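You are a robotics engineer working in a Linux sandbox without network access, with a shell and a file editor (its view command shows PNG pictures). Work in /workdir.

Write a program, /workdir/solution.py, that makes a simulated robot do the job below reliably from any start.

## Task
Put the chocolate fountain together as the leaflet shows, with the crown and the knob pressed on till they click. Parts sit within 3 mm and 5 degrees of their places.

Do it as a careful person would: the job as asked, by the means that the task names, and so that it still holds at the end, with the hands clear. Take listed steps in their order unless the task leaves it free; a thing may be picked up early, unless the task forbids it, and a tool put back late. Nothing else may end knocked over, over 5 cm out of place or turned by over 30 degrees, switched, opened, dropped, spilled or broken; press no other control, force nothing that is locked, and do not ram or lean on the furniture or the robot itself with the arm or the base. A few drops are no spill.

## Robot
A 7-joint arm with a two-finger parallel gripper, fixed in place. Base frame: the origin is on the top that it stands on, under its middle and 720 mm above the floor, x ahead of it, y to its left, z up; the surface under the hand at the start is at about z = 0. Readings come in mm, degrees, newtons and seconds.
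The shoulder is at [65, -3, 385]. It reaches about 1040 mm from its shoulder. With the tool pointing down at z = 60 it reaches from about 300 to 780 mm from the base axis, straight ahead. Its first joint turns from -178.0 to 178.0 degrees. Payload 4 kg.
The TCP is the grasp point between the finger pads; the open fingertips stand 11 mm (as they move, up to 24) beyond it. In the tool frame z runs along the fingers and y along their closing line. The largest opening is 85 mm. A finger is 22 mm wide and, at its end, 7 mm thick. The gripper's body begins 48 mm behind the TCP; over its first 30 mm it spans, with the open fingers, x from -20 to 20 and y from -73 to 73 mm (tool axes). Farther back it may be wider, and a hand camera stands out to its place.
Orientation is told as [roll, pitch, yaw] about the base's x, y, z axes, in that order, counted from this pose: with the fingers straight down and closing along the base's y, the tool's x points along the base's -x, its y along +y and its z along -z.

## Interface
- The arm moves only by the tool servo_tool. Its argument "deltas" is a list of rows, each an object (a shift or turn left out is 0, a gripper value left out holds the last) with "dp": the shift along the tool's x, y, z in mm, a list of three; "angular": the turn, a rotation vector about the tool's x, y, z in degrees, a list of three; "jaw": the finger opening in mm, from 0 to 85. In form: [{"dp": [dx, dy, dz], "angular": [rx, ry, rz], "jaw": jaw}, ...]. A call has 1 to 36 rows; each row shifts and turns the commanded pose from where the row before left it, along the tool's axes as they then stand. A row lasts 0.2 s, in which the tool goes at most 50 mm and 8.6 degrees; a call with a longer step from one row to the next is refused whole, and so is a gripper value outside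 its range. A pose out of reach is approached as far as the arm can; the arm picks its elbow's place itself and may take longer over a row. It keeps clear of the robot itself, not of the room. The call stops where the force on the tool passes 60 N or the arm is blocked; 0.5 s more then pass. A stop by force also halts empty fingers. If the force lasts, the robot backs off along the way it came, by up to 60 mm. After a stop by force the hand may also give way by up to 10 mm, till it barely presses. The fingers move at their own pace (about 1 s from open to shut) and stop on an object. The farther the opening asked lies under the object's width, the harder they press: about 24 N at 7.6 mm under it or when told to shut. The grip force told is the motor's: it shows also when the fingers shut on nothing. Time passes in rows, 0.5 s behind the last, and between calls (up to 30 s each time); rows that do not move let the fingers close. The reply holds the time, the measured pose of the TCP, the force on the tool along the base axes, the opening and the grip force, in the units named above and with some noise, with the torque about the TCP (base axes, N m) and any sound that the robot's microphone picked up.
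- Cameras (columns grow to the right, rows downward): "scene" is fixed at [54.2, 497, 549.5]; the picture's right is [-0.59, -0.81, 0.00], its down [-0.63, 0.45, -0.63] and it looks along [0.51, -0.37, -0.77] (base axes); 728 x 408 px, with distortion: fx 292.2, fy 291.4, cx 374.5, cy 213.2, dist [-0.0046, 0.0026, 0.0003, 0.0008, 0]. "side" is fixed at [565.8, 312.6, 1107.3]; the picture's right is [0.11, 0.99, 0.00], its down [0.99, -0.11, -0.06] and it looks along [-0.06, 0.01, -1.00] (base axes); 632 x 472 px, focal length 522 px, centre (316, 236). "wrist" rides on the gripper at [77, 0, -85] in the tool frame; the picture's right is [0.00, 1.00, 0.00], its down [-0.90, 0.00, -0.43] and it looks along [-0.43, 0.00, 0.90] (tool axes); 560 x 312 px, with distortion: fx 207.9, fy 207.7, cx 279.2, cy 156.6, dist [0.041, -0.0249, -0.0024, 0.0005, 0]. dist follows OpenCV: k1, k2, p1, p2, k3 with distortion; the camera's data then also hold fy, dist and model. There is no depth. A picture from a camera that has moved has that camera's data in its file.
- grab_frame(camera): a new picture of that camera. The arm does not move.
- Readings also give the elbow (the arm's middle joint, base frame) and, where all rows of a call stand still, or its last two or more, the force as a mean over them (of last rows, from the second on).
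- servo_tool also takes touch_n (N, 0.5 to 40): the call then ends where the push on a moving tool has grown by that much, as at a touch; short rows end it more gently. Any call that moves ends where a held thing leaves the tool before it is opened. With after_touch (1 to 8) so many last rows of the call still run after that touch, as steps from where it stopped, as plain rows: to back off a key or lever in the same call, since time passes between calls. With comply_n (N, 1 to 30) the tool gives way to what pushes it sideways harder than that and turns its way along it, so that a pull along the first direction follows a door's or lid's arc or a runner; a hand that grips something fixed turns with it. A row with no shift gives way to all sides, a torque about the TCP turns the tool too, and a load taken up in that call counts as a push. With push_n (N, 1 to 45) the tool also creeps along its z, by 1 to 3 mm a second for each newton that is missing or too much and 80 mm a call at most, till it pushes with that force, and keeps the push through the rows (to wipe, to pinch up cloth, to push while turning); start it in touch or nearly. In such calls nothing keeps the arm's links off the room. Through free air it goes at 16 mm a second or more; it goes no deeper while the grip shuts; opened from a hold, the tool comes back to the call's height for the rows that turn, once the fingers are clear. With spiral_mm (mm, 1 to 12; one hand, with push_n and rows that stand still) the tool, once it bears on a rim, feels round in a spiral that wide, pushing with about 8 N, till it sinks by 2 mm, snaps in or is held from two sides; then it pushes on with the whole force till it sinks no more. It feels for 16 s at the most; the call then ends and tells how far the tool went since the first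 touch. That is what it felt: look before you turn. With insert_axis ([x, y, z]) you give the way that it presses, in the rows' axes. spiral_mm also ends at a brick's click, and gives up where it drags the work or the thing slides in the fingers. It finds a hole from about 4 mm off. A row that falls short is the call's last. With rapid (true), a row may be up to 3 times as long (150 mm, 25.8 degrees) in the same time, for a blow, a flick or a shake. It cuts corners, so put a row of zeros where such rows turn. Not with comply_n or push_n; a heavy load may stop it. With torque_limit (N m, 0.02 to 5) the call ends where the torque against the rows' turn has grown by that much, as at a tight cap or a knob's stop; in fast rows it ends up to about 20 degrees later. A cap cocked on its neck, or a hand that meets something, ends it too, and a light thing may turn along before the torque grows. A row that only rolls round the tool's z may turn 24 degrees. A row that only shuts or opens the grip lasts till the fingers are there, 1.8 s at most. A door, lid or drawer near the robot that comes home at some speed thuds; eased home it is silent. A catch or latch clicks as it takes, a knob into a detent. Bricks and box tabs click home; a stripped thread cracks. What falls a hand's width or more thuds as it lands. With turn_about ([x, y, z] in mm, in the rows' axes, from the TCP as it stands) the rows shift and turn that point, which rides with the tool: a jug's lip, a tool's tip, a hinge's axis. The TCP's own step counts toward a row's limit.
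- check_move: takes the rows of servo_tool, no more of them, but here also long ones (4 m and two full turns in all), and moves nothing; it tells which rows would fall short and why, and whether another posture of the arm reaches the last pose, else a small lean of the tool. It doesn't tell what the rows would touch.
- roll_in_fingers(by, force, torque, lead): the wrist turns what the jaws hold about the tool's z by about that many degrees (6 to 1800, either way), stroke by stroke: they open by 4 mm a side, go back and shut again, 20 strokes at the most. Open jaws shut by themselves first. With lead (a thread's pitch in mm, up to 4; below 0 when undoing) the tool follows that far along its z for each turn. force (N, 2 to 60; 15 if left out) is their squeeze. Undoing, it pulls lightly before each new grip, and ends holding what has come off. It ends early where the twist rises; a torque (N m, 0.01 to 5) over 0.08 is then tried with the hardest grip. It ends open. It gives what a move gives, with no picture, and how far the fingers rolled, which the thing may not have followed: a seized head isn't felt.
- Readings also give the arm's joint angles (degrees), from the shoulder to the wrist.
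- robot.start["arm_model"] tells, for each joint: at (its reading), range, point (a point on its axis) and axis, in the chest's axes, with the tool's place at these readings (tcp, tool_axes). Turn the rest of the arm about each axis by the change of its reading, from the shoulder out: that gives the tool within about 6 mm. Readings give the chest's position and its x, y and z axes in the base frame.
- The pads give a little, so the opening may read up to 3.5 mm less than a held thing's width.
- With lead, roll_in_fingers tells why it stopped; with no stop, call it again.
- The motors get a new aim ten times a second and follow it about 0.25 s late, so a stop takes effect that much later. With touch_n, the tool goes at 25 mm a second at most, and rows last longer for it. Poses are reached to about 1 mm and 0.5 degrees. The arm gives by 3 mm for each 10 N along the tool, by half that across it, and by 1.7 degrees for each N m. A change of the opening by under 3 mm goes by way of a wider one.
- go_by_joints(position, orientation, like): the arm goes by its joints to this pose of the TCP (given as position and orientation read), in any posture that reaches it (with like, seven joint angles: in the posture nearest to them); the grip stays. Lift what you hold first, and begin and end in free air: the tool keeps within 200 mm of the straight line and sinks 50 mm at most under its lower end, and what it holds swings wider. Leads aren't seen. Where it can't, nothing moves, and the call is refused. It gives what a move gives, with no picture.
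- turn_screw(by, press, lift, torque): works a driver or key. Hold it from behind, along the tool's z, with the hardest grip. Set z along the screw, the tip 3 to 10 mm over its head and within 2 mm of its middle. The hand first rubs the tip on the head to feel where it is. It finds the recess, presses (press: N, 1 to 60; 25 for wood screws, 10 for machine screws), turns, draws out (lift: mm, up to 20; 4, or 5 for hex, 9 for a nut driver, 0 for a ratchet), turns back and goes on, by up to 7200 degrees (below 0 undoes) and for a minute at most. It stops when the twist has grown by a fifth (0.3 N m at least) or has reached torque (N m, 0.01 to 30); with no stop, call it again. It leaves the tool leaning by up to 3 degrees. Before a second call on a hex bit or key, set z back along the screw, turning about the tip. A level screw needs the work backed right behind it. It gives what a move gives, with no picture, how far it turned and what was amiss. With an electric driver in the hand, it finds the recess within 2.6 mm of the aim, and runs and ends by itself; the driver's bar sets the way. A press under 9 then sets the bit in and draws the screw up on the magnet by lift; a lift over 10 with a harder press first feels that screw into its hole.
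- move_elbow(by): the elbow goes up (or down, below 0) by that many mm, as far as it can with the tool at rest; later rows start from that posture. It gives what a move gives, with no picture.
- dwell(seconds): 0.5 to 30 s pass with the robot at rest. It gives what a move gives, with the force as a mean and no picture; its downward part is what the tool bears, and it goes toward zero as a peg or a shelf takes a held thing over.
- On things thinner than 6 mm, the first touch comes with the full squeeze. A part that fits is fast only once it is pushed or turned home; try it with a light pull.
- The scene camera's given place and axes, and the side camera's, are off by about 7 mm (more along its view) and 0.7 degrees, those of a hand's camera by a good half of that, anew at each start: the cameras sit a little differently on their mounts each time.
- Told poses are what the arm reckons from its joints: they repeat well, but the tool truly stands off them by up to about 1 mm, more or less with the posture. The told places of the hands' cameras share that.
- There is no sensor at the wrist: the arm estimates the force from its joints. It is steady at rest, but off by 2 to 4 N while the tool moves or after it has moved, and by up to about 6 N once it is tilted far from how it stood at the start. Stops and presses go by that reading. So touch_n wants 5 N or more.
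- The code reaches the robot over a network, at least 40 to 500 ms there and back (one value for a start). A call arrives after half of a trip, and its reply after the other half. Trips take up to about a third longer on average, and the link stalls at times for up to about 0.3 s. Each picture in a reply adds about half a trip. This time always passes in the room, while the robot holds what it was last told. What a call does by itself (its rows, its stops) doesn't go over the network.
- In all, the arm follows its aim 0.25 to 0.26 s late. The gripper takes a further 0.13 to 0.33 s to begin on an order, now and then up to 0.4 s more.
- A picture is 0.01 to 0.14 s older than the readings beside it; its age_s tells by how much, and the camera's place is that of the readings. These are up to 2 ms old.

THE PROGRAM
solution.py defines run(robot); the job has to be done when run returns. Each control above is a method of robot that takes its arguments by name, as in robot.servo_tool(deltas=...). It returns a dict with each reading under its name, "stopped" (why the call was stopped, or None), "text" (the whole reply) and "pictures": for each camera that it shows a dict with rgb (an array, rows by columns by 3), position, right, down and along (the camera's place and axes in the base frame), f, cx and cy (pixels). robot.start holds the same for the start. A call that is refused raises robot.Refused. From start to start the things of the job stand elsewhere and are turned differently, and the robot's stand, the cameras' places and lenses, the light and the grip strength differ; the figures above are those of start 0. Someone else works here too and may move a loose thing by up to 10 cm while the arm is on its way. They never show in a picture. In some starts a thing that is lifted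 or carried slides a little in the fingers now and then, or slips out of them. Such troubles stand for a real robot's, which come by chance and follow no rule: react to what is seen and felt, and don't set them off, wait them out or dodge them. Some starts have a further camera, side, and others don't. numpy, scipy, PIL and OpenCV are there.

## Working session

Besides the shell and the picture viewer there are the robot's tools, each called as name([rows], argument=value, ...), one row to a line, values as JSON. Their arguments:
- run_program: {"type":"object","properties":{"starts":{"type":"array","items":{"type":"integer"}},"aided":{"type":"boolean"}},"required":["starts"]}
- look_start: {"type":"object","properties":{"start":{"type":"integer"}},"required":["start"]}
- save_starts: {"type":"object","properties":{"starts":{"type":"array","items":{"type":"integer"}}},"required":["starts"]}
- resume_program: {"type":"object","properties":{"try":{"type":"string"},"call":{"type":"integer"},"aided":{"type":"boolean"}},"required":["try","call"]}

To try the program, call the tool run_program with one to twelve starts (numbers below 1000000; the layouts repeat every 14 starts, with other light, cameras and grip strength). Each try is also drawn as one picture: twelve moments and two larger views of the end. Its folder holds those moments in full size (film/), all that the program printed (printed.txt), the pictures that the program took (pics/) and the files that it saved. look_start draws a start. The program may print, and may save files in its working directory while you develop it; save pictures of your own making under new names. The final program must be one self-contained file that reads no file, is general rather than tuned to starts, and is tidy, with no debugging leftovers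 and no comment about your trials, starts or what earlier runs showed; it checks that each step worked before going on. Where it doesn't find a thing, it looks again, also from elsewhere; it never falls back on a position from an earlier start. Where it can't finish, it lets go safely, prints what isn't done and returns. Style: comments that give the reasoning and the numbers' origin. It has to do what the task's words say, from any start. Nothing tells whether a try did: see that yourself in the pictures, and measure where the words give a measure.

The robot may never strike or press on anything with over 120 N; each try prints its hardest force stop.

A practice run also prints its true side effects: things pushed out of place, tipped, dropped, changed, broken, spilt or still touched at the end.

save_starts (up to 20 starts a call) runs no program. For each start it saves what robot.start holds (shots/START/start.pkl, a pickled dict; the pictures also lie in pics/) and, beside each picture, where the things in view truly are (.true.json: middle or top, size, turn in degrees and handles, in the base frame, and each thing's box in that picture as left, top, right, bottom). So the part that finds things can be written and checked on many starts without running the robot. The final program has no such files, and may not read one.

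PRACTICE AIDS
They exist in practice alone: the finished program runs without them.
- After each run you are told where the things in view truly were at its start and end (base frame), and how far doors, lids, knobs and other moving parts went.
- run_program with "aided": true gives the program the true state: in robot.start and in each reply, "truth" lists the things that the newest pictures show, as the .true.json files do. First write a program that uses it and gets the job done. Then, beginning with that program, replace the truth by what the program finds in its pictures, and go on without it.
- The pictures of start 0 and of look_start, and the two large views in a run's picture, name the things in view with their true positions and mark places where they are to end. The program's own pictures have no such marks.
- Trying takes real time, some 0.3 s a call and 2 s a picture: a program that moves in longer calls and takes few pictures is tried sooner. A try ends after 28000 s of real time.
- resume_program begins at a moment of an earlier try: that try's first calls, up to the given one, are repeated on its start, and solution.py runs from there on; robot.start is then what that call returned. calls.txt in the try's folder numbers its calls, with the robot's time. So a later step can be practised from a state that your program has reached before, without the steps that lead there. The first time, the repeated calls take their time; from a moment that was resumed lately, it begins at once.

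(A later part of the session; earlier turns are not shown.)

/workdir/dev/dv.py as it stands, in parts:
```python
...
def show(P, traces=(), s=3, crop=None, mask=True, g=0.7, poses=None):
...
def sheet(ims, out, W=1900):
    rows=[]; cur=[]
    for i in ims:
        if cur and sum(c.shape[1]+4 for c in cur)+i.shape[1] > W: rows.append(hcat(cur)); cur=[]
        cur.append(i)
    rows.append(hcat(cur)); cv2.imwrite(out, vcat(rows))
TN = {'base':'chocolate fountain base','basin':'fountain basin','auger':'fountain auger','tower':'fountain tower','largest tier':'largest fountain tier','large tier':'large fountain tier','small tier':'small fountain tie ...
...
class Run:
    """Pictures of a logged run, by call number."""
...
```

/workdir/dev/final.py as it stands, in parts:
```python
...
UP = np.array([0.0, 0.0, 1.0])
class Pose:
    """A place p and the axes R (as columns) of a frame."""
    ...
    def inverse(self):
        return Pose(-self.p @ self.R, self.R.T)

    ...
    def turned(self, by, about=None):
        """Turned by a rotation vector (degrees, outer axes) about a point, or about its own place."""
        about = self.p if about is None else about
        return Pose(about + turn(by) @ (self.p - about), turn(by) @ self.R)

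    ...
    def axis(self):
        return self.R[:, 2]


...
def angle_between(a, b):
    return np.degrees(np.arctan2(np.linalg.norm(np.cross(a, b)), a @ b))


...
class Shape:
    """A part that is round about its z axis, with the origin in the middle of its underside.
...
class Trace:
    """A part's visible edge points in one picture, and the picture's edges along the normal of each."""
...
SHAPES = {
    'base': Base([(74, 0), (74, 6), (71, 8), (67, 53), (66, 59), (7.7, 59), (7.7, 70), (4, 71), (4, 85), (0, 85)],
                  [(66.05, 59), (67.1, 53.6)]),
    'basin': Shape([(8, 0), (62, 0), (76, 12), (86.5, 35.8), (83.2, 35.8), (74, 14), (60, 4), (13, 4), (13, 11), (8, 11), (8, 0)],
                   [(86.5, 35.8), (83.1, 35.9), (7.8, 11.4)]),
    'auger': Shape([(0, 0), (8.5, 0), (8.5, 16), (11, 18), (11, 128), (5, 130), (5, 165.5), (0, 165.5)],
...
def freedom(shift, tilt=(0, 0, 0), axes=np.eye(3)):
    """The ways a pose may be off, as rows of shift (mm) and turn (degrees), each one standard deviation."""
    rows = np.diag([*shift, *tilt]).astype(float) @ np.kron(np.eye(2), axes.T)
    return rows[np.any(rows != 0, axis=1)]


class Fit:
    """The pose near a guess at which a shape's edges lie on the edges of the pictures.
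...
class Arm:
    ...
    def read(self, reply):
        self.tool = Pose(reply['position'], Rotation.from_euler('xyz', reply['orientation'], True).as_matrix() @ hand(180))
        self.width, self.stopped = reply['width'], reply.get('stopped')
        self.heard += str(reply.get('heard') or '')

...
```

run_program(starts=[2,5,13,14], aided=true)

```text
start 2: the program ran to its end; ended at 483 s after 291 calls; force stops 0; side effects: none; picture: runs/014_start2/film.png
truly, at the start (base frame, mm): chocolate fountain base middle [420.0, 346.0, 43.0], turned 71.0 degrees; fountain basin middle [369.0, 53.0, 27.0], turned 93.0 degrees; fountain auger middle [514.0, 38.0, 92.0], turned 93.0 degrees; fountain tower middle [518.0, -32.0, 92.0], turned 93.0 degrees; largest fountain tier middle [327.0, 602.0, 22.0], turned 84.0 degrees; large fountain tier middle [484.0, 714.0, 22.0], turned 84.0 degrees; small fountain tier middle [470.0, 577.0, 22.0], turned 84.0 degrees; smallest fountain tier middle [336.0, 741.0, 22.0], turned 84.0 degrees; fountain crown middle [511.0, 103.0, 21.0], turned 93.0 degrees; control knob middle [508.0, 170.0, 19.0], turned 93.0 degrees; leaflet middle [108.0, 450.0, 133.0], turned 88.0 degrees; teal drying board middle [403.0, 654.0, 5.0], turned 84.0 degrees
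truly, at the end (base frame, mm): chocolate fountain base middle [420.0, 346.0, 43.0], turned 71.0 degrees; fountain basin middle [389.0, 357.0, 78.0], turned 141.0 degrees; fountain auger middle [390.0, 357.0, 155.0], turned 66.0 degrees; fountain tower middle [389.0, 358.0, 147.0], turned 147.0 degrees; largest fountain tier middle [389.0, 358.0, 113.0], turned -16.0 degrees; large fountain tier middle [389.0, 357.0, 141.0], turned 91.0 degrees; small fountain tier middle [389.0, 357.0, 169.0], turned 121.0 degrees; smallest fountain tier middle [389.0, 358.0, 197.0], turned 14.0 degrees; fountain crown middle [389.0, 358.0, 233.0], turned 112.0 degrees; control knob middle [496.0, 320.0, 40.0], turned 53.0 degrees; blue drying board middle [413.0, 56.0, 12.0], turned 93.0 degrees; teal drying board middle [403.0, 654.0, 5.0], turned 84.0 degrees; leaflet middle [108.0, 450.0, 133.0], turned 88.0 degrees
(slid 13) b14 (slid 4) b2 (slid 3) a-0 t-0 (slid 4) l1 l2 s2 s1 c1 (slid 3) k1 | calls 291 sim 483

start 5: the program ran to its end; ended at 594 s after 466 calls; force stops 0; side effects: none; picture: runs/014_start5/film.png
truly, at the start (base frame, mm): chocolate fountain base middle [382.0, 399.0, 43.0], turned 70.0 degrees; fountain basin middle [370.0, 55.0, 27.0], turned 90.0 degrees; fountain auger middle [515.0, 33.0, 92.0], turned 90.0 degrees; fountain tower middle [515.0, -38.0, 92.0], turned 90.0 degrees; largest fountain tier middle [320.0, 602.0, 22.0], turned 90.0 degrees; large fountain tier middle [465.0, 730.0, 22.0], turned 90.0 degrees; small fountain tier middle [465.0, 592.0, 22.0], turned 90.0 degrees; smallest fountain tier middle [315.0, 742.0, 22.0], turned 90.0 degrees; fountain crown middle [515.0, 98.0, 21.0], turned 90.0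 degrees; control knob middle [515.0, 165.0, 19.0], turned 90.0 degrees; blue drying board middle [415.0, 55.0, 12.0], turned 90.0 degrees
truly, at the end (base frame, mm): chocolate fountain base middle [382.0, 399.0, 43.0], turned 70.0 degrees; fountain basin middle [374.0, 41.0, 27.0], turned 81.0 degrees; fountain auger middle [515.0, 33.0, 92.0], turned 90.0 degrees; fountain tower middle [515.0, -38.0, 92.0], turned 90.0 degrees; largest fountain tier middle [320.0, 602.0, 22.0], turned 90.0 degrees; large fountain tier middle [465.0, 730.0, 22.0], turned 90.0 degrees; small fountain tier middle [465.0, 592.0, 22.0], turned 90.0 degrees; smallest fountain tier middle [315.0, 742.0, 22.0], turned 90.0 degrees; fountain crown middle [515.0, 98.0, 21.0], turned 90.0 degrees; control knob middle [515.0, 165.0, 19.0], turned 90.0 degrees; blue drying board middle [415.0, 55.0, 12.0], turned 90.0 degrees
basin: the basin could not be gripped
look_for basin 99
basin: the basin could not be gripped
look_for basin 163
basin: the basin could not be gripped
look_for basin 239
basin: the basin could not be gripped
look_for basin 316
basin: the basin could not be gripped
look_for basin 392
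basin: the basin could not be gripped
Giving up: the basin could not be gripped. Not fitted: basin, auger, tower, largest tier, large tier, small tier, smallest tier, crown, knob
 | calls 466 sim 594

start 13: the program ran to its end; ended at 833 s after 500 calls; force stops 0; side effects: none; picture: runs/014_start13/film.png
truly, at the start (base frame, mm): chocolate fountain base middle [384.0, 335.0, 43.0], turned 87.0 degrees; fountain basin middle [361.0, 36.0, 27.0], turned 97.0 degrees; fountain auger middle [507.0, 33.0, 92.0], turned 97.0 degrees; fountain tower middle [516.0, -38.0, 92.0], turned 97.0 degrees; largest fountain tier middle [330.0, 600.0, 22.0], turned 94.0 degrees; large fountain tier middle [467.0, 736.0, 22.0], turned 94.0 degrees; small fountain tier middle [476.0, 599.0, 22.0], turned 94.0 degrees; smallest fountain tier middle [316.0, 739.0, 22.0], turned 94.0 degrees; fountain crown middle [499.0, 97.0, 21.0], turned 97.0 degrees; control knob middle [490.0, 163.0, 19.0], turned 97.0 degrees; blue drying board middle [405.0, 42.0, 12.0], turned 97.0 degrees
truly, at the end (base frame, mm): chocolate fountain base middle [384.0, 335.0, 43.0], turned 87.0 degrees; fountain basin middle [353.0, 337.0, 78.0], turned 180.0 degrees; fountain auger middle [352.0, 337.0, 155.0], turned 82.0 degrees; fountain tower middle [353.0, 337.0, 147.0], turned 149.0 degrees; largest fountain tier middle [353.0, 338.0, 113.0], turned 54.0 degrees; large fountain tier middle [353.0, 338.0, 141.0], turned 114.0 degrees; small fountain tier middle [353.0, 337.0, 169.0], turned 54.0 degrees; smallest fountain tier middle [353.0, 337.0, 197.0], turned 54.0 degrees; fountain crown middle [499.0, 98.0, 21.0], turned 93.0 degrees; control knob middle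 [490.0, 163.0, 19.0], turned 97.0 degrees; blue drying board middle [405.0, 42.0, 12.0], turned 97.0 degrees
basin: the basin could not be gripped
look_for basin 98
crown: the crown met nothing at its place
look_for crown 304
crown: the crown met nothing at its place
look_for crown 344
crown: the crown met nothing at its place
look_for crown 384
crown: the crown met nothing at its place
look_for crown 423
crown: the crown met nothing at its place
look_for crown 463
crown: the crown met nothing at its place
Giving up: the crown met nothing at its place. Not fitted: crown, knob
b-0 a1 t0 l1 l1 s0 s1 | calls 500 sim 833

start 14: the program ran to its end; ended at 1205 s after 763 calls; force stops 0; side effects: none; picture: runs/014_start14/film.png
truly, at the start (base frame, mm): chocolate fountain base middle [380.0, 332.0, 43.0], turned 81.0 degrees; fountain basin middle [370.0, 55.0, 27.0], turned 90.0 degrees; fountain auger middle [515.0, 33.0, 92.0], turned 90.0 degrees; fountain tower middle [515.0, -38.0, 92.0], turned 90.0 degrees; largest fountain tier middle [345.0, 573.0, 22.0], turned 97.0 degrees; large fountain tier middle [474.0, 718.0, 22.0], turned 97.0 degrees; small fountain tier middle [491.0, 581.0, 22.0], turned 97.0 degrees; smallest fountain tier middle [324.0, 712.0, 22.0], turned 97.0 degrees; fountain crown middle [515.0, 98.0, 21.0], turned 90.0 degrees; control knob middle [515.0, 165.0, 19.0], turned 90.0 degrees; leaflet middle [106.0, 423.0, 133.0], turned 88.0 degrees; blue drying board middle [415.0, 55.0, 12.0], turned 90.0 degrees
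truly, at the end (base frame, mm): chocolate fountain base middle [380.0, 332.0, 43.0], turned 81.0 degrees; fountain basin middle [348.0, 336.0, 78.0], turned 152.0 degrees; fountain auger middle [348.0, 337.0, 155.0], turned 82.0 degrees; fountain tower middle [348.0, 335.0, 147.0], turned 140.0 degrees; largest fountain tier middle [348.0, 335.0, 113.0], turned 68.0 degrees; large fountain tier middle [347.0, 335.0, 141.0], turned 133.0 degrees; small fountain tier middle [348.0, 335.0, 169.0], turned 66.0 degrees; smallest fountain tier middle [348.0, 335.0, 197.0], turned -4.0 degrees; fountain crown middle [348.0, 335.0, 233.0], turned 125.0 degrees; control knob middle [459.0, 319.0, 40.0], turned 66.0 degrees; blue drying board middle [415.0, 55.0, 12.0], turned 90.0 degrees; leaflet middle [106.0, 423.0, 133.0], turned 88.0 degrees; teal drying board middle [408.0, 641.0, 5.0], turned 97.0 degrees
large tier: the large tier slipped out of the fingers
look_for large tier 195
small tier: the small tier slipped out of the fingers
look_for small tier 242
smallest tier: the smallest tier is not to be seen at its place
look_for smallest tier 299
crown: the crown met nothing at its place
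look_for crown 339
crown: the crown met nothing at its place
look_for crown 380
crown: the crown met nothing at its place
look_for crown 420
knob: the knob does not go home
look_for knob 538
knob: the knob does not go home
look_for knob 630
knob: the knob does not go home
look_for knob 730
b1 (slid 5) a2 t0 l-0 l0 s0 s0 c0 (slid 4) k11 k12 k3 k12 k12 k3 k3 k12 k12 k11 (slid 4) k1 (slid 3) k13 k13 k12 k12 k12 k12 k12 k12 k12 (slid 3) k2 k12 (slid 3) k13 k11 k12 k12 k12 k12 k12 k12 (slid 3) k1 | calls 763 sim 1205
```

```bash
cd /workdir; for s in 2 5 13 14; do echo == $s; grep "grip 0" runs/014_start$s/log.txt | head -8 | cut -c1-90; done; echo; sed -n '/TAKEN basin/,/FETCH auger/p' runs/014_start2/log.txt | cut -c1-210
```

```text
== 2
  #37 grip 0 w8.2 g31.6 moved[0.0 -0.5 -0.9] F[-0 0 0]
  #48 grip 0 w7.5 g31.7 moved[-0.2 0.1 -0.5] F[-1 0 0]
  #59 grip 0 w7.5 g31.8 moved[-0.6 0.2 -0.9] F[-2 0 1]
  #70 grip 0 w7.5 g32.0 moved[-0.2 -0.4 0.0] F[0 0 0]
  #81 grip 0 w5.4 g30.7 moved[-0.1 -0.1 -0.5] F[-1 0 2]
  #111 grip 0 w9.5 g31.9 moved[2.0 0.5 4.6] F[-1 0 11]
  #133 grip 0 w34.0 g31.6 moved[0.3 0.2 0.7] F[1 -0 0]
  #159 grip 0 w54.1 g31.8 moved[0.5 0.5 1.5] F[-0 -1 3]
== 5
  #37 grip 0 w7.9 g42.8 moved[-0.1 -0.1 -0.4] F[1 0 -0]
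  #48 grip 0 w7.6 g42.8 moved[0.1 0.0 -0.5] F[1 1 1]
  #60 grip 0 w7.6 g42.6 moved[-0.1 -0.3 -0.2] F[0 0 0]
  #71 grip 0 w6.5 g42.8 moved[-0.2 -0.2 -1.0] F[2 -1 0]
  #83 grip 0 w5.9 g41.3 moved[0.0 -0.1 -0.1] F[1 -1 1]
  #94 grip 0 w5.9 g41.7 moved[-0.1 0.0 -0.5] F[1 1 1]
  #115 grip 0 w5.9 g42.2 moved[-0.2 -0.2 -0.5] F[2 -0 0]
  #126 grip 0 w5.9 g41.7 moved[-0.1 0.0 -0.8] F[1 -0 1]
== 13
  #37 grip 0 w7.2 g38.9 moved[0.1 -0.4 -0.5] F[-1 0 -3]
  #48 grip 0 w6.1 g37.9 moved[0.5 0.3 -0.4] F[0 2 -2]
  #59 grip 0 w6.1 g37.8 moved[-0.2 -0.1 -1.4] F[0 2 -2]
  #70 grip 0 w8.1 g38.7 moved[0.1 -0.1 -0.3] F[-1 3 0]
  #82 grip 0 w7.5 g38.5 moved[0.1 0.1 -0.5] F[-1 3 -2]
  #93 grip 0 w7.2 g39.0 moved[0.1 -0.2 -0.1] F[-0 3 -1]
  #114 grip 0 w5.5 g37.8 moved[0.0 -0.2 -0.5] F[-1 3 0]
  #137 grip 0 w9.9 g39.0 moved[1.5 -0.2 4.7] F[-1 1 9]
== 14
  #38 grip 0 w7.7 g26.7 moved[0.0 0.0 -0.4] F[0 3 2]
  #49 grip 0 w7.7 g26.9 moved[-0.1 -0.6 -1.1] F[1 0 1]
  #60 grip 0 w7.3 g26.7 moved[0.1 0.1 -0.6] F[1 1 1]
  #71 grip 0 w5.9 g25.7 moved[0.0 0.0 -0.3] F[1 1 1]
  #82 grip 0 w5.9 g26.0 moved[0.0 -0.1 -0.4] F[0 1 2]
  #93 grip 0 w5.5 g25.8 moved[0.0 -0.2 -0.3] F[1 1 2]
  #116 grip 0 w9.9 g27.1 moved[1.8 -0.5 6.2] F[-1 1 9]
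  #140 grip 0 w34.1 g26.9 moved[0.2 0.0 0.3] F[0 2 1]

TAKEN basin az -10 [-0.4 -63.0 70.8] tilt[-0.0 -23.1]
  #83 t149 step[0.0 0.0 76.2] {'pace': 32} p[350.6 -28.1 149.2] err[-1.0 -0.5 -0.3] [-0.0 -0.1 -0.0] F[-1 1 -4] w5.4  
  #84 t153 step[94.9 318.6 0.2] {'pace': 32, 'jaw': None} p[445.3 291.6 148.9] err[-0.2 1.1 -0.5] [0.1 -0.1 0.1] F[-1 -1 -2] w5.4  [41 49 30 95 -52 63 56]
  #85 t154 step[0.2 -1.1 -5.2] {'pace': 25, 'touch': None} p[445.7 290.1 143.5] err[0.2 -0.4 -0.2] [0.1 -0.1 0.0] F[-0 -1 -0] w5.4  
  #86 LOOK
      fit basin [86] q0.24 n143 sh0.72 [392.4 357.7 103.8] tilt[0.3 0.3] d[2.4 1.8 -0.3] TRUE[395.0 360.0] z[103.0, 156.0] yaw51.0 tilt4
      fit basin [86] q0.56 n145 sh0.72 [397.7 359.6 113.9] tilt[1.0 -2.5] d[7.7 3.7 9.8] TRUE[395.0 360.0] z[103.0, 156.0] yaw51.0 tilt4
   HELD [7.9 -65.0 61.1] change [8.3 -2.0 -9.8] [2.6 0.7 -0.3]
      fit base [86] q0.70 n119 sh0.63 [389.1 356.3 -0.8] tilt[0.0 0.0] d[-0.7 0.0 -0.1] yaw-18.8 TRUE[389.7 356.4] z[0.0, 85.0] yaw-19.0 tilt0
  #87 t156 step[-8.3 -1.9 -20.7] {'pace': 4, 'touch': 7} p[437.6 288.7 122.9] err[0.2 0.5 0.1] [-0.1 0.1 -0.1] F[1 -1 -1] w5.4  
  #88 t158 step[-0.2 -0.5 -1.6] {'touch': 7} p[437.8 287.5 121.2] err[0.4 -0.7 -0.1] [-0.1 0.1 -0.1] F[1 -1 -1] w5.4  
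  #89 t158 step[-0.4 0.7 -1.4] {'touch': 7} p[437.1 289.0 120.7] err[-0.3 0.8 0.9] [0.2 0.0 0.4] F[0 -1 -2] w5.4  
  #90 t161 step[0.3 -0.8 -35.9] {'pace': 3, 'touch': 7} p[438.4 286.7 105.8] err[1.0 -1.5 21.0] [0.6 0.4 0.2] F[1 -2 -0] w5.4 stopped in row 8: the force on the tool changed by as much a 
   GAP 14.0 az 40 off [0.0 0.0 0.0] lateral [0.5 -1.4]
  #91 t163 step[0.0 0.0 33.0] {'pace': 6} p[436.8 288.2 139.0] err[-1.6 1.5 0.2] [-0.7 -0.4 -0.1] F[-0 -1 -4] w5.4  
  #92 t164 step[0.6 0.0 -1.2] {'pace': 25, 'touch': None} p[437.9 288.3 136.9] err[0.5 0.1 -0.9] [-0.0 0.1 -0.1] F[-1 -0 -2] w5.4  
  #93 LOOK
      fit basin [93] q0.54 n148 sh0.74 [390.8 356.8 104.4] tilt[-0.1 -0.6] d[0.4 0.5 0.9] TRUE[387.0 359.0] z[97.0, 142.0] yaw51.0 tilt2
      fit basin [93] q0.61 n149 sh0.75 [387.4 358.1 101.7] tilt[0.9 -1.6] d[-3.0 1.7 -1.8] TRUE[387.0 359.0] z[97.0, 142.0] yaw51.0 tilt2
   HELD [6.7 -67.3 63.9] change [-1.1 -2.4 2.8] [1.7 0.4 -0.2]
      fit base [93] q0.66 n124 sh0.66 [389.3 355.8 -0.6] tilt[0.0 0.0] d[-0.5 -0.4 0.1] yaw-18.7 TRUE[389.7 356.4] z[0.0, 85.0] yaw-19.0 tilt0
  #94 t166 step[2.1 -0.7 -9.7] {'pace': 4, 'touch': 7} p[439.5 287.7 127.7] err[-0.5 0.1 0.5] [0.1 0.0 -0.0] F[-0 -0 -1] w5.4  
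  #95 t167 step[0.5 -0.1 -2.0] {'touch': 7} p[440.3 287.1 125.8] err[0.3 -0.5 0.1] [0.1 0.0 -0.0] F[-1 -0 -1] w5.4  
  #96 t168 step[-0.3 0.5 -1.6] {'touch': 7} p[440.7 287.8 123.6] err[0.7 0.2 -0.6] [-0.1 -0.1 -0.0] F[-2 -0 -0] w5.4  
  #97 t171 step[-0.7 -0.2 -34.4] {'pace': 3, 'touch': 7} p[439.8 287.4 99.2] err[-0.2 -0.2 10.0] [-0.1 -0.2 -0.0] F[1 -2 -1] w5.4 stopped in row 11: the force on the tool changed by as much  
   GAP 1.7 az 40 off [0.0 0.0 0.0] lateral [-0.1 -0.3]
  #98 t172 step[0.0 0.0 2.5] {} p[439.8 287.7 101.7] err[0.0 0.3 0.0] [-0.1 -0.1 -0.1] F[1 -1 -2] w5.4  
  #99 grip 21.0 w20.7 g0.0 moved[-0.7 0.9 0.0] F[-0 -0 -0]
  #100 t176 step[12.7 -15.3 56.6] {'pace': 15} p[452.5 272.6 158.5] err[0.7 -0.7 0.2] [0.0 0.0 0.0] F[-1 1 -1] w20.7  
  #101 LOOK
      fit basin [101] q0.68 n168 sh0.86 [388.7 356.3 58.9] tilt[-0.1 -0.2] d[-1.1 0.1 -0.4] TRUE[389.0 357.0] z[60.0, 96.0] yaw51.0 tilt0
FETCH auger
```

```bash
cd /workdir; sed -n '/TAKEN crown/,/TROUBLE/p' runs/014_start13/log.txt | head -24 | cut -c1-200; echo; sed -n '/TAKEN knob/,$p' runs/014_start14/log.txt | head -60 | cut -c1-190
```

```text
TAKEN crown az 40 [-12.0 0.0 24.6] tilt[40.5 -0.0]
  #282 t474 step[0.0 0.0 75.3] {'pace': 32} p[493.0 91.2 135.7] err[0.2 -0.6 -0.2] [-0.1 -0.0 0.0] F[-2 3 -1] w53.6  
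  #283 t476 step[-148.4 244.3 180.5] {'pace': 32, 'jaw': None} p[470.7 128.9 162.9] err[126.1 -206.6 -153.3] [0.0 -0.1 17.1] F[0 2 -2] w53.6  [-39 63 -57 145 -18 -46 72]
  #284 t477 step[-126.1 206.6 153.3] {'pace': 25, 'touch': None} p[470.4 130.0 164.6] err[125.8 -205.5 -151.6] [0.0 -0.1 17.1] F[0 4 -0] w53.6  [-44 72 -69 145 -31 -53 88]
  #285 LOOK
      fit crown [285] q0.76 n228 sh0.84 [477.1 135.4 138.8] tilt[0.1 0.1] d[-0.4 0.0 0.1] TRUE[476.0 135.0] z[138.0, 162.0] yaw4.0 tilt0
      fit crown [285] q0.76 n228 sh0.84 [476.9 135.4 138.9] tilt[0.7 0.2] d[-0.6 -0.0 0.2] TRUE[476.0 135.0] z[138.0, 162.0] yaw4.0 tilt0
   HELD [-12.2 -0.3 24.3] change [-0.2 -0.3 -0.3] [0.0 -0.2 0.0]
      fit tower [285] q0.00 n0 sh0.00 [353.0 338.6 63.3] tilt[0.0 0.0] d[0.0 0.0 0.0] TRUE[353.0 337.0] z[64.0, 229.0] yaw59.0 tilt0
      fit basin [285] q0.50 n103 sh0.53 [354.0 337.2 59.3] tilt[0.0 0.0] d[1.0 -1.3 0.0] TRUE[353.0 337.0] z[60.0, 96.0] yaw90.0 tilt0
  #286 t478 step[-124.4 204.0 105.5] {'pace': 25, 'touch': 8} p[470.0 132.6 165.5] err[124.0 -201.4 -104.6] [-0.1 0.1 17.0] F[-1 2 -1] w53.6  [-46 86 -82 145 -42 -65 105]
  #287 LOOK
      fit crown [287] q0.76 n227 sh0.84 [476.5 138.3 139.4] tilt[0.3 0.3] d[-0.3 0.3 -0.3] TRUE[476.0 138.0] z[139.0, 163.0] yaw4.0 tilt0
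      fit crown [287] q0.76 n227 sh0.84 [476.3 138.3 139.4] tilt[0.8 0.4] d[-0.4 0.3 -0.2] TRUE[476.0 138.0] z[139.0, 163.0] yaw4.0 tilt0
   HELD [-12.5 -0.7 24.5] change [-0.3 -0.4 0.2] [0.0 -0.3 0.0]
      fit tower [287] q0.00 n0 sh0.00 [354.0 337.2 63.3] tilt[0.0 0.0] d[0.0 0.0 0.0] TRUE[353.0 337.0] z[64.0, 229.0] yaw59.0 tilt0
      fit basin [287] q0.55 n103 sh0.53 [353.9 337.1 59.4] tilt[0.0 0.0] d[-0.1 -0.1 0.1] TRUE[353.0 337.0] z[60.0, 96.0] yaw90.0 tilt0
  #289 t482 step[-124.1 200.9 94.9] {'pace': 4, 'touch': 7} p[468.5 139.7 169.1] err[122.6 -193.8 -91.3] [-0.4 0.9 16.6] F[-0 3 -2] w53.6  [-44 88 -85 145 -44 -69 105]
  #290 t483 step[-122.6 193.8 89.8] {'touch': 7} p[467.1 145.8 171.6] err[121.2 -187.7 -87.3] [-0.1 1.6 16.1] F[-1 3 -4] w53.6  [-42 86 -85 145 -45 -69 102]
  #291 t484 step[-121.2 187.7 85.8] {'touch': 7} p[465.9 151.1 174.5] err[120.0 -182.4 -82.9] [-0.1 1.5 16.2] F[-1 4 -0] w53.6  [-41 85 -85 145 -46 -70 101]
  #294 t488 step[-120.0 182.4 63.9] {'pace': 3, 'touch': 12} p[461.5 166.6 180.5] err[115.6 -166.9 -57.9] [-0.4 2.3 15.3] F[-0 4 -2] w53.6  [-36 82 -85 145 -47 -71 95]
TROUBLE the crown met nothing at its place
TAKEN crown az 40 [-11.9 -0.0 25.5] tilt[40.4 0.1]
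  #322 t540 step[0.0 0.0 75.5] {'pace': 32} p[492.8 92.0 136.7] err[-0.1 0.4 0.2] [0.1 0.0 -0.0] F[-3 3 -4] w53.6  

TAKEN knob az 20 [0.2 -0.0 28.3] tilt[-12.0 -0.1]
  #460 t768 step[0.0 0.0 78.3] {'pace': 32} p[519.5 166.1 139.0] err[-0.5 -0.2 1.3] [-0.0 0.1 0.0] F[0 1 -3] w25.5  
  #461 t770 step[-56.4 152.2 8.0] {'pace': 32, 'jaw': None} p[463.3 317.7 146.8] err[0.2 -0.6 -0.2] [0.2 0.1 0.2] F[2 -0 0] w25.5  [65 66 67 83 -62 84 -1]
  #462 t771 step[-0.2 0.6 0.2] {'pace': 25, 'touch': None} p[463.8 318.5 146.8] err[0.7 0.2 -0.2] [-0.3 -0.1 -0.2] F[1 1 -1] w25.5  
  #463 LOOK
      fit knob [463] q0.48 n46 sh0.65 [458.3 319.4 119.7] tilt[-0.1 0.3] d[0.1 -0.0 0.6] TRUE[459.0 320.0] z[121.0, 141.0] yaw-27.0 tilt1
      fit knob [463] q0.76 n44 sh0.59 [461.1 318.9 121.6] tilt[-3.7 0.8] d[3.0 -0.5 2.5] TRUE[459.0 320.0] z[121.0, 141.0] yaw-27.0 tilt1
   HELD [2.6 -0.0 25.2] change [2.4 -0.0 -3.1] [0.2 3.6 -0.0]
      fit base [463] q0.59 n74 sh0.39 [348.6 335.6 -0.8] tilt[0.0 0.0] d[2.1 0.4 -0.1] yaw-8.5 TRUE[348.4 337.0] z[0.0, 85.0] yaw-9.0 tilt0
  #464 t775 step[-0.1 -0.1 -70.5] {'pace': 25, 'touch': 8} p[463.2 318.3 76.1] err[-0.5 -0.1 -0.2] [0.3 -0.2 -0.2] F[0 0 2] w25.5  
  #465 LOOK
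      fit knob [465] q0.56 n44 sh0.59 [459.1 319.1 51.4] tilt[-0.2 -0.3] d[0.0 -0.0 0.3] TRUE[457.0 320.0] z[50.0, 71.0] yaw-27.0 tilt4
      fit knob [465] q0.58 n44 sh0.59 [459.2 319.0 51.5] tilt[-0.3 -0.3] d[0.2 -0.1 0.4] TRUE[457.0 320.0] z[50.0, 71.0] yaw-27.0 tilt4
   HELD [2.5 0.0 25.0] change [-0.0 0.0 -0.3] [0.0 0.0 -0.0]
      fit base [465] q0.74 n72 sh0.38 [347.5 335.7 -0.7] tilt[0.0 0.0] d[-1.1 0.1 0.0] yaw-8.5 TRUE[348.4 337.0] z[0.0, 85.0] yaw-9.0 tilt0
  #466 t777 step[-0.6 0.1 -7.1] {'pace': 4, 'touch': 7} p[462.6 318.7 69.2] err[0.0 0.3 0.2] [0.1 0.2 -0.2] F[2 0 2] w25.5  
  #467 t779 step[-0.0 -0.3 -23.2] {'pace': 3, 'touch': 12} p[462.5 319.7 65.2] err[-0.1 1.3 19.2] [-0.2 0.0 0.1] F[1 -0 1] w25.5 stopped in row 6: the force on the tool changed by as much a 
   GAP 11.2 az -10 off [0.0 0.0 0.0] lateral [-0.1 1.2]
  #468 t780 step[0.0 0.0 14.0] {'pace': 6} p[462.7 319.3 79.0] err[0.2 -0.4 -0.2] [0.0 0.0 0.0] F[0 0 -1] w25.5  
  #469 t782 step[-0.1 -0.9 -3.0] {'pace': 25, 'touch': 8} p[463.0 318.0 75.4] err[0.4 -0.4 -0.6] [-0.2 0.1 0.1] F[2 0 1] w25.5  
  #470 LOOK
      fit knob [470] q0.54 n44 sh0.59 [459.0 318.5 51.1] tilt[-0.1 0.2] d[0.3 -0.1 0.4] TRUE[457.0 320.0] z[49.0, 71.0] yaw-26.0 tilt5
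      fit knob [470] q0.56 n45 sh0.59 [459.4 318.2 51.4] tilt[-0.5 0.2] d[0.7 -0.4 0.8] TRUE[457.0 320.0] z[49.0, 71.0] yaw-26.0 tilt5
   HELD [2.7 0.1 24.5] change [0.2 0.1 -0.5] [0.0 0.3 -0.0]
      fit base [470] q0.78 n72 sh0.38 [347.7 335.4 -0.5] tilt[0.0 0.0] d[0.2 -0.3 0.2] yaw-8.5 TRUE[348.4 337.0] z[0.0, 85.0] yaw-9.0 tilt0
  #471 t783 step[-0.5 0.2 -6.8] {'pace': 4, 'touch': 7} p[462.0 318.1 68.8] err[-0.5 -0.1 0.2] [-0.2 -0.1 0.1] F[-0 2 2] w25.5  
  #472 t784 step[0.5 0.1 -1.7] {'touch': 7} p[462.4 318.2 67.5] err[-0.1 -0.0 0.4] [0.2 0.0 0.1] F[0 0 2] w25.5  
  #473 t786 step[0.1 0.0 -21.9] {'pace': 3, 'touch': 12} p[462.5 317.8 65.1] err[-0.0 -0.4 19.5] [0.2 0.0 0.1] F[-0 1 3] w25.5 stopped in row 5: the force on the tool changed by as much a 
   GAP 11.5 az -10 off [0.0 0.0 0.0] lateral [-0.0 -0.4]
  #474 t788 step[0.0 0.0 14.0] {'pace': 6} p[462.7 317.9 78.6] err[0.2 0.1 -0.5] [0.0 0.0 0.0] F[-1 2 -2] w25.5  
  #475 t789 step[-0.2 0.3 -3.0] {'pace': 25, 'touch': 8} p[462.4 319.2 75.3] err[-0.1 1.0 -0.3] [0.2 0.0 0.1] F[2 1 1] w25.5  
  #476 LOOK
      fit knob [476] q0.56 n45 sh0.60 [458.5 319.6 51.2] tilt[-0.6 -0.1] d[0.1 -0.2 0.1] TRUE[456.0 320.0] z[50.0, 71.0] yaw-26.0 tilt4
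      fit knob [476] q0.61 n44 sh0.58 [458.8 319.2 51.3] tilt[-1.4 0.1] d[0.4 -0.6 0.3] TRUE[456.0 320.0] z[50.0, 71.0] yaw-26.0 tilt4
   HELD [3.2 0.6 24.0] change [0.4 0.5 -0.4] [-0.1 1.5 0.0]
      fit base [476] q0.76 n71 sh0.38 [347.8 335.2 -0.6] tilt[0.0 0.0] d[0.1 -0.2 0.1] yaw-8.4 TRUE[348.4 337.0] z[0.0, 85.0] yaw-9.0 tilt0
  #477 t791 step[1.4 -0.5 -7.1] {'pace': 4, 'touch': 7} p[463.7 317.8 68.6] err[-0.1 -0.9 0.4] [-0.3 -0.2 -0.3] F[1 -0 1] w25.5  
  #478 t792 step[0.1 0.9 -1.9] {'touch': 7} p[463.6 318.8 66.5] err[-0.2 0.1 -0.2] [0.2 0.0 0.1] F[1 0 2] w25.5  
  #479 t794 step[0.2 -0.1 -21.3] {'pace': 3, 'touch': 12} p[465.7 318.3 56.1] err[1.9 -0.4 10.9] [-0.0 -0.2 -0.0] F[2 -0 1] w25.5 stopped in row 8: the force on the tool changed by as much a
  #480 t796 step[0.0 0.0 -8.9] {'pace': 2, 'touch': 10} p[465.7 318.3 56.1] err[0.0 0.0 8.9] [0.0 0.0 0.0] F[4 -0 0] w25.5 stopped in row 5: the force on the tool changed by as much a 
   GAP 2.9 az -10 off [1.0 -0.2 0.0] lateral [3.0 -0.5]
  #481 t798 step[0.0 0.0 21.1] {'pace': 6} p[463.8 318.8 77.3] err[-1.9 0.5 0.1] [0.1 0.2 0.1] F[1 1 -1] w25.5  
  #482 t799 step[-1.0 0.0 -2.1] {'pace': 25, 'touch': 8} p[462.5 319.2 74.9] err[-0.3 0.4 -0.3] [0.0 -0.0 -0.0] F[1 0 0] w25.5  
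  #483 LOOK
      fit knob [483] q0.52 n46 sh0.61 [458.5 319.3 51.0] tilt[0.1 -0.0] d[0.2 0.0 -0.0] TRUE[456.0 321.0] z[49.0, 71.0] yaw-26.0 tilt5
      fit knob [483] q0.51 n46 sh0.61 [458.5 319.4 51.0] tilt[0.2 -0.1] d[0.2 0.1 0.0] TRUE[456.0 321.0] z[49.0, 71.0] yaw-26.0 tilt5
   HELD [3.4 0.6 24.0] change [0.2 -0.1 -0.0] [-0.0 -0.1 0.0]
      fit base [483] q0.78 n72 sh0.39 [347.8 335.6 -0.6] tilt[0.0 0.0] d[0.1 0.4 0.1] yaw-8.6 TRUE[348.4 337.0] z[0.0, 85.0] yaw-9.0 tilt0
  #484 t801 step[-1.0 -0.3 -6.7] {'pace': 4, 'touch': 7} p[462.1 318.9 67.8] err[0.6 0.0 -0.4] [0.0 0.1 -0.0] F[1 0 2] w25.5  
  #485 t802 step[-0.6 -0.0 -1.1] {'touch': 7} p[461.3 318.9 67.0] err[-0.2 0.0 0.3] [0.1 0.1 0.1] F[1 1 2] w25.5  
  #486 t804 step[0.2 -0.0 -21.8] {'pace': 3, 'touch': 12} p[461.4 318.6 65.2] err[-0.1 -0.3 20.0] [-0.4 -0.1 0.0] F[1 0 3] w25.5 stopped in row 5: the force on the tool changed by as much a 
   GAP 11.9 az -10 off [-1.0 0.2 0.0] lateral [-1.1 -0.3]
  #487 t806 step[0.0 0.0 14.0] {'pace': 6} p[461.3 318.9 79.1] err[-0.1 0.3 -0.1] [0.0 0.0 0.0] F[1 1 -2] w25.5  
  #488 t806 step[1.2 -0.2 -3.9] {'pace': 25, 'touch': 8} p[462.9 318.2 75.0] err[0.4 -0.5 -0.2] [0.1 0.1 -0.0] F[-0 -0 1] w25.5  
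  #489 LOOK
      fit knob [489] q0.49 n45 sh0.59 [458.8 318.6 51.4] tilt[0.2 -0.1] d[-0.1 0.2 0.4] TRUE[456.0 321.0] z[49.0, 71.0] yaw-26.0 tilt5
      fit knob [489] q0.59 n45 sh0.59 [458.8 319.5 51.2] tilt[-0.2 0.1] d[-0.1 1.2 0.2] TRUE[456.0 321.0] z[49.0, 71.0] yaw-26.0 tilt5
   HELD [3.0 -0.5 23.9] change [-0.4 -1.1 -0.1] [-0.1 0.3 0.0]
      fit base [489] q0.75 n73 sh0.39 [347.6 335.5 -0.8] tilt[0.0 0.0] d[-0.3 -0.1 -0.1] yaw-8.5 TRUE[348.4 337.0] z[0.0, 85.0] yaw-9.0 tilt0
  #490 t808 step[-0.2 0.4 -7.0] {'pace': 4, 'touch': 7} p[462.3 319.1 67.7] err[-0.4 0.5 -0.3] [-0.2 -0.2 0.0] F[2 0 2] w25.5  
```

```bash
cd /workdir; cat > dev/t11.py <<'E'
exec(open('/workdir/dev/dv.py').read())
ims=[]
for run,n,name in (('014_start14',463,'knob'),('014_start2',None,'knob'),('014_start2',86,'basin')):
    R=Run(run)
    if n is None: n=[k for k,m in R.by.items() if m['held']==name][0]
    P=R[n]; pose=P.tool*Pose(*P.m['in_hand'])
    t=Trace(SHAPES[name],pose,P,2)
    ims.append(show(P,[t] if name=='knob' else [],s=9 if name=='knob' else 2,crop='auto'))
    if name=='knob':
        uv=t.uv; a=np.maximum(uv.min(0)-10,0).astype(int); b=(uv.max(0)+10).astype(int)
        ims.append(cv2.resize(P.raw[a[1]:b[1],a[0]:b[0],::-1],None,fx=9,fy=9,interpolation=cv2.INTER_CUBIC)[::-1,::-1].copy())
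sheet(ims,'v/a.png',W=1700)
E
python3 dev/t11.py
```

```text
(no output)
```

View /workdir/v/a.png

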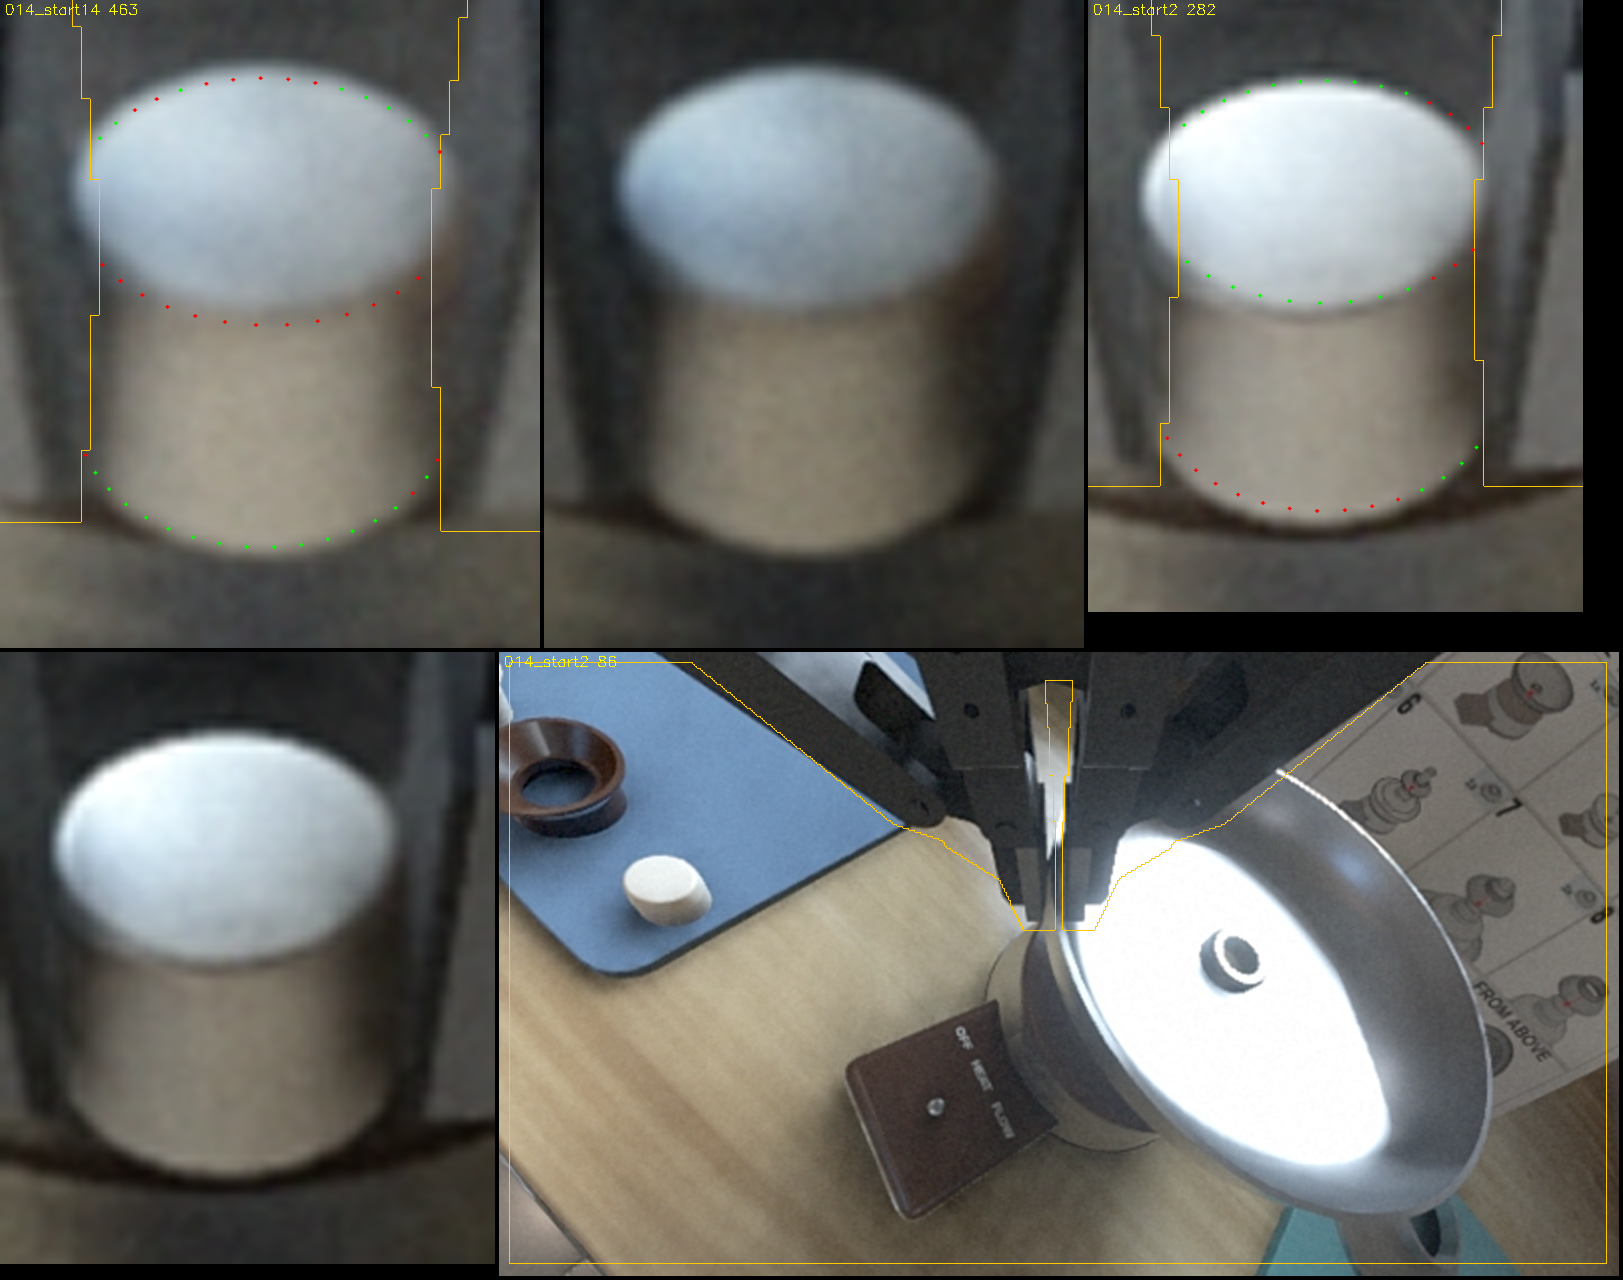

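```bash
cd /workdir; cat > dev/t12.py <<'E'
exec(open('/workdir/dev/dv.py').read())
from scipy.optimize import least_squares
data=[]
for d in sorted(glob.glob('/workdir/runs/01[124]_*')):
    R=Run(d); ns=sorted(R.by); ks=[k for k in ns if R.by[k]['held']=='knob']
    if not ks: continue
    i=ns.index(ks[0])
    for n in (ns[i-3],ns[i-2],ns[i-1],ks[0]):
        P=R[n]; t=P.truth.get(TN['knob'])
        if not t or t['tilt']>1: continue
        g=P.tool*Pose(*P.m['in_hand']) if P.m['held'] else Pose(*P.m['loose']['knob'])
        data.append((P,Pose(g.p),bool(P.m['held'])))
print(len(data))
def mk(rt,zt,rb,rs): return Shape([(0,0),(13,0),(13,12),(rt,zt),(0,zt)],[(rt,zt),(rb,0)],[((rs,0),(rs,12))])
def ev(*a):
    sh=mk(*a); F=[(Fit(sh,g,[P],freedom((1,1,1))),g,h) for P,g,h in data]
    return [round(float(np.mean([f.quality for f,g,h in F if h==H])),3) for H in (False,True)], np.round(np.mean([f.pose.p-g.p for f,g,h in F if h],0),2), np.round(np.mean([f.pose.p-g.p for f,g,h in F if not h],0),2)
for a in [(11.8,18.4,12.9,13.1),(11.8,19,12.9,13.1),(11.8,19.6,12.9,13.1),(11.8,20.2,12.9,13.1),(12.2,19.6,12.9,13.1),(11.4,19.6,12.9,13.1),(11.8,19.6,13.3,13.1),(11.8,19,13.4,13.1),(12.2,19,13.4,13.1),(11.8,19.6,12.5,13.1)]: print(a,*ev(*a),flush=True)
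E
python3 dev/t12.py; grep -h -A1 "TAKEN basin" runs/014*/log.txt | grep TAKEN; grep -h -B2 "HELD" runs/014_start1[34]/log.txt | grep -A1 "fit basin" | head -8 | cut -c1-170; for s in 2 13 14; do grep -B1 -E "^(FETCH|TROUBLE the .* is not to be)" runs/014_start$s/log.txt | grep -oE "fit .*\] q[0-9.]+ n[0-9]+ sh[0-9.]+" | sed 's/fit //; s/\[.*\]//' | tr '\n' ';'; echo; done
```

```text
40
(11.8, 18.4, 12.9, 13.1) [0.703, 0.638] [ 0.42 -0.    0.57] [-0.01 -0.03 -0.07]
(11.8, 19, 12.9, 13.1) [0.718, 0.663] [-0.    0.07 -0.22] [-0.15 -0.03 -0.49]
(11.8, 19.6, 12.9, 13.1) [0.698, 0.635] [-0.39  0.1  -0.91] [-0.12 -0.03 -0.54]
(11.8, 20.2, 12.9, 13.1) [0.668, 0.514] [-0.11  0.14 -0.71] [ 0.05 -0.05 -0.42]
(12.2, 19.6, 12.9, 13.1) [0.583, 0.545] [-0.31  0.   -1.  ] [ 0.05 -0.01 -0.1 ]
(11.4, 19.6, 12.9, 13.1) [0.776, 0.716] [-0.26  0.06 -0.58] [-0.12 -0.06 -0.53]
(11.8, 19.6, 13.3, 13.1) [0.652, 0.563] [-0.44  0.04 -0.66] [-0.22 -0.08 -0.29]
(11.8, 19, 13.4, 13.1) [0.677, 0.648] [-0.61  0.17 -0.53] [-0.46 -0.08 -0.41]
(12.2, 19, 13.4, 13.1) [0.569, 0.566] [-0.6   0.02 -0.71] [-0.39 -0.06 -0.08]
(11.8, 19.6, 12.5, 13.1) [0.73, 0.676] [ 0.08  0.05 -0.71] [-0.01 -0.01 -0.71]
TAKEN basin az -10 [-0.4 -63.0 70.9] tilt[-0.0 -23.0]
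TAKEN basin az -20 [0.4 -63.0 70.1] tilt[0.2 -22.8]
TAKEN basin az -10 [-0.4 -63.0 70.8] tilt[-0.0 -23.1]
      fit basin [119] q0.16 n144 sh0.72 [352.2 337.3 103.7] tilt[0.6 0.9] d[-0.5 -0.5 -0.9] TRUE[349.0 334.0] z[98.0, 172.0] yaw-266.0 tilt9
      fit basin [119] q0.27 n144 sh0.72 [351.3 337.0 99.0] tilt[-2.6 -4.0] d[-1.4 -0.8 -5.6] TRUE[349.0 334.0] z[98.0, 172.0] yaw-266.0 tilt9
   HELD [-0.4 -63.0 70.9] change [0.0 0.0 0.0] [0.0 0.0 0.0]
--
      fit basin [98] q0.23 n142 sh0.71 [348.1 335.9 104.4] tilt[0.0 -0.2] d[-0.3 -0.0 -1.0] TRUE[348.0 338.0] z[102.0, 166.0] yaw62.0 tilt8
      fit basin [98] q0.29 n147 sh0.73 [350.3 339.1 102.3] tilt[-2.2 -3.0] d[1.9 3.1 -3.2] TRUE[348.0 338.0] z[102.0, 166.0] yaw62.0 tilt8
   HELD [0.4 -63.0 70.1] change [0.0 0.0 0.0] [0.0 0.0 0.0]
base  q0.79 n189 sh1.00;basin  q0.68 n168 sh0.86;auger  q0.68 n48 sh1.00;tower  q0.57 n172 sh1.00;largest tier  q0.83 n155 sh0.54;large tier  q0.58 n206 sh0.74;small tier  q0.52 n220 sh0.82;smallest tier  q0.38 n190 sh0.86;crown  q0.71 n178 sh1.00;
base  q0.77 n188 sh1.00;basin  q0.64 n167 sh0.85;auger  q0.74 n48 sh1.00;tower  q0.62 n176 sh1.00;largest tier  q0.89 n180 sh0.61;large tier  q0.54 n191 sh0.68;small tier  q0.54 n211 sh0.78;smallest tier  q0.40 n197 sh0.88;
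base  q0.66 n167 sh0.89;basin  q0.52 n162 sh0.83;auger  q0.60 n45 sh1.00;tower  q0.53 n178 sh1.00;largest tier  q0.84 n150 sh0.51;large tier  q0.51 n218 sh0.77;small tier  q0.52 n210 sh0.77;smallest tier  q0.24 n195 sh0.84;crown  q0.56 n188 sh1.00;
```

```bash
cd /workdir; cat > dev/t13.py <<'E'
exec(open('/workdir/dev/dv.py').read())
for d in sys.argv[1:]:
    R=Run(d)
    for n in [k for k,m in R.by.items() if m['held']=='basin']:
        P=R[n]; g=P.tool*Pose(*P.m['in_hand']); piv=P.tool(UP*18); best=None
        for a in (-9,-4,0,4,9):
          for b in (-8,0,8):
            f=Fit(SHAPES['basin'],g.turned(a*P.tool.R[:,0]+b*P.tool.R[:,2],piv),[P],freedom((1,0.5,2),(2.5,2.5,4),P.tool.R),(),piv)
            if not best or f.quality>best.quality: best=f
        ih=P.tool.inverse()*best.pose; t=P.truth[TN['basin']]
        print(d,n,'w',P.width,round(best.quality,2),np.round(ih.p,1),'axis',np.round(np.degrees(np.arcsin(ih.axis[:2])),1),'tilt',round(angle_between(best.pose.axis,UP),1),t['tilt'],np.round(best.pose(UP*18)-t['centre'],1))
E
python3 dev/t13.py 014_start2 014_start13 014_start14; sed -n '/TAKEN basin/,/FETCH auger/p' runs/014_start13/log.txt | grep -E "#" | cut -c1-150 | tail -8; sed -i 's/^def ev/def ev/' dev/t12.py; sed -i 's/^for a in \[.*\]: print/for a in [(11.4,19,12.9,13.1),(11.4,19.3,12.6,13.1),(11.1,19.3,12.6,13.1),(11.4,19.3,12.6,12.8),(11.1,19.6,12.6,13.1),(11.4,19.3,12.3,13.1)]: print/' dev/t12.py; python3 dev/t12.py
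```

```text
014_start2 86 w 5.4 0.68 [  5.2 -67.1  65.9] axis [ -0.8 -19.4] tilt 4.5 4 [-1.1 -0.3 -1.7]
014_start2 93 w 5.4 0.58 [  6.6 -66.6  63.1] axis [ -1.6 -19.6] tilt 1.8 2 [ 1.1 -2.3  0.2]
014_start13 119 w 4.9 0.65 [ -4.  -70.9  61.2] axis [ -0.2 -14.9] tilt 9.0 9 [ 1.5  1.  -0.6]
014_start14 98 w 4.8 0.58 [  1.1 -69.7  61.3] axis [  0.3 -16.4] tilt 7.3 8 [ 0.7 -1.2 -0. ]
  #120 t207 step[0.1 0.8 -15.0] {'pace': 4, 'touch': 7} p[428.3 295.8 129.3] err[0.7 0.2 0.4] [-0.1 -0.2 0.3] F[1 3 -2] w4.3  
  #121 t208 step[-0.7 -0.2 -1.9] {'touch': 7} p[427.2 295.5 127.3] err[-0.4 -0.1 -0.1] [-0.2 0.3 -0.2] F[1 1 -2] w4.3  
  #122 t209 step[0.4 0.1 -1.4] {'touch': 7} p[427.8 296.4 126.0] err[0.2 0.8 0.1] [0.0 -0.4 0.3] F[0 0 -1] w4.3  
  #123 t212 step[-0.2 -0.8 -35.1] {'pace': 3, 'touch': 7} p[429.2 294.6 97.2] err[1.6 -1.0 6.3] [0.9 0.5 -0.5] F[1 2 1] w4.3 stopped in row 13: the fo
  #124 t213 step[0.0 0.0 2.5] {} p[428.9 295.0 99.0] err[-0.3 0.4 -0.7] [-0.4 -0.5 0.1] F[2 2 -0] w4.3  
  #125 grip 21.0 w20.9 g0.1 moved[-2.1 0.0 -0.4] F[1 3 -3]
  #126 t217 step[21.3 -12.3 54.7] {'pace': 15} p[448.7 283.3 153.1] err[0.6 0.6 -0.2] [0.0 0.0 0.0] F[-0 3 -2] w20.9  
  #127 LOOK
40
(11.4, 19, 12.9, 13.1) [0.771, 0.691] [0.16 0.03 0.19] [-0.03 -0.05 -0.16]
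(11.4, 19.3, 12.6, 13.1) [0.789, 0.704] [0.36 0.   0.04] [ 0.1  -0.05 -0.24]
(11.1, 19.3, 12.6, 13.1) [0.759, 0.729] [ 0.52 -0.08  0.37] [ 0.25 -0.08 -0.01]
(11.4, 19.3, 12.6, 12.8) [0.818, 0.704] [0.36 0.   0.04] [ 0.14 -0.06 -0.21]
(11.1, 19.6, 12.6, 13.1) [0.765, 0.756] [ 0.34 -0.03 -0.01] [ 0.19 -0.08 -0.21]
(11.4, 19.3, 12.3, 13.1) [0.781, 0.669] [0.46 0.03 0.08] [ 0.17 -0.07 -0.21]
```

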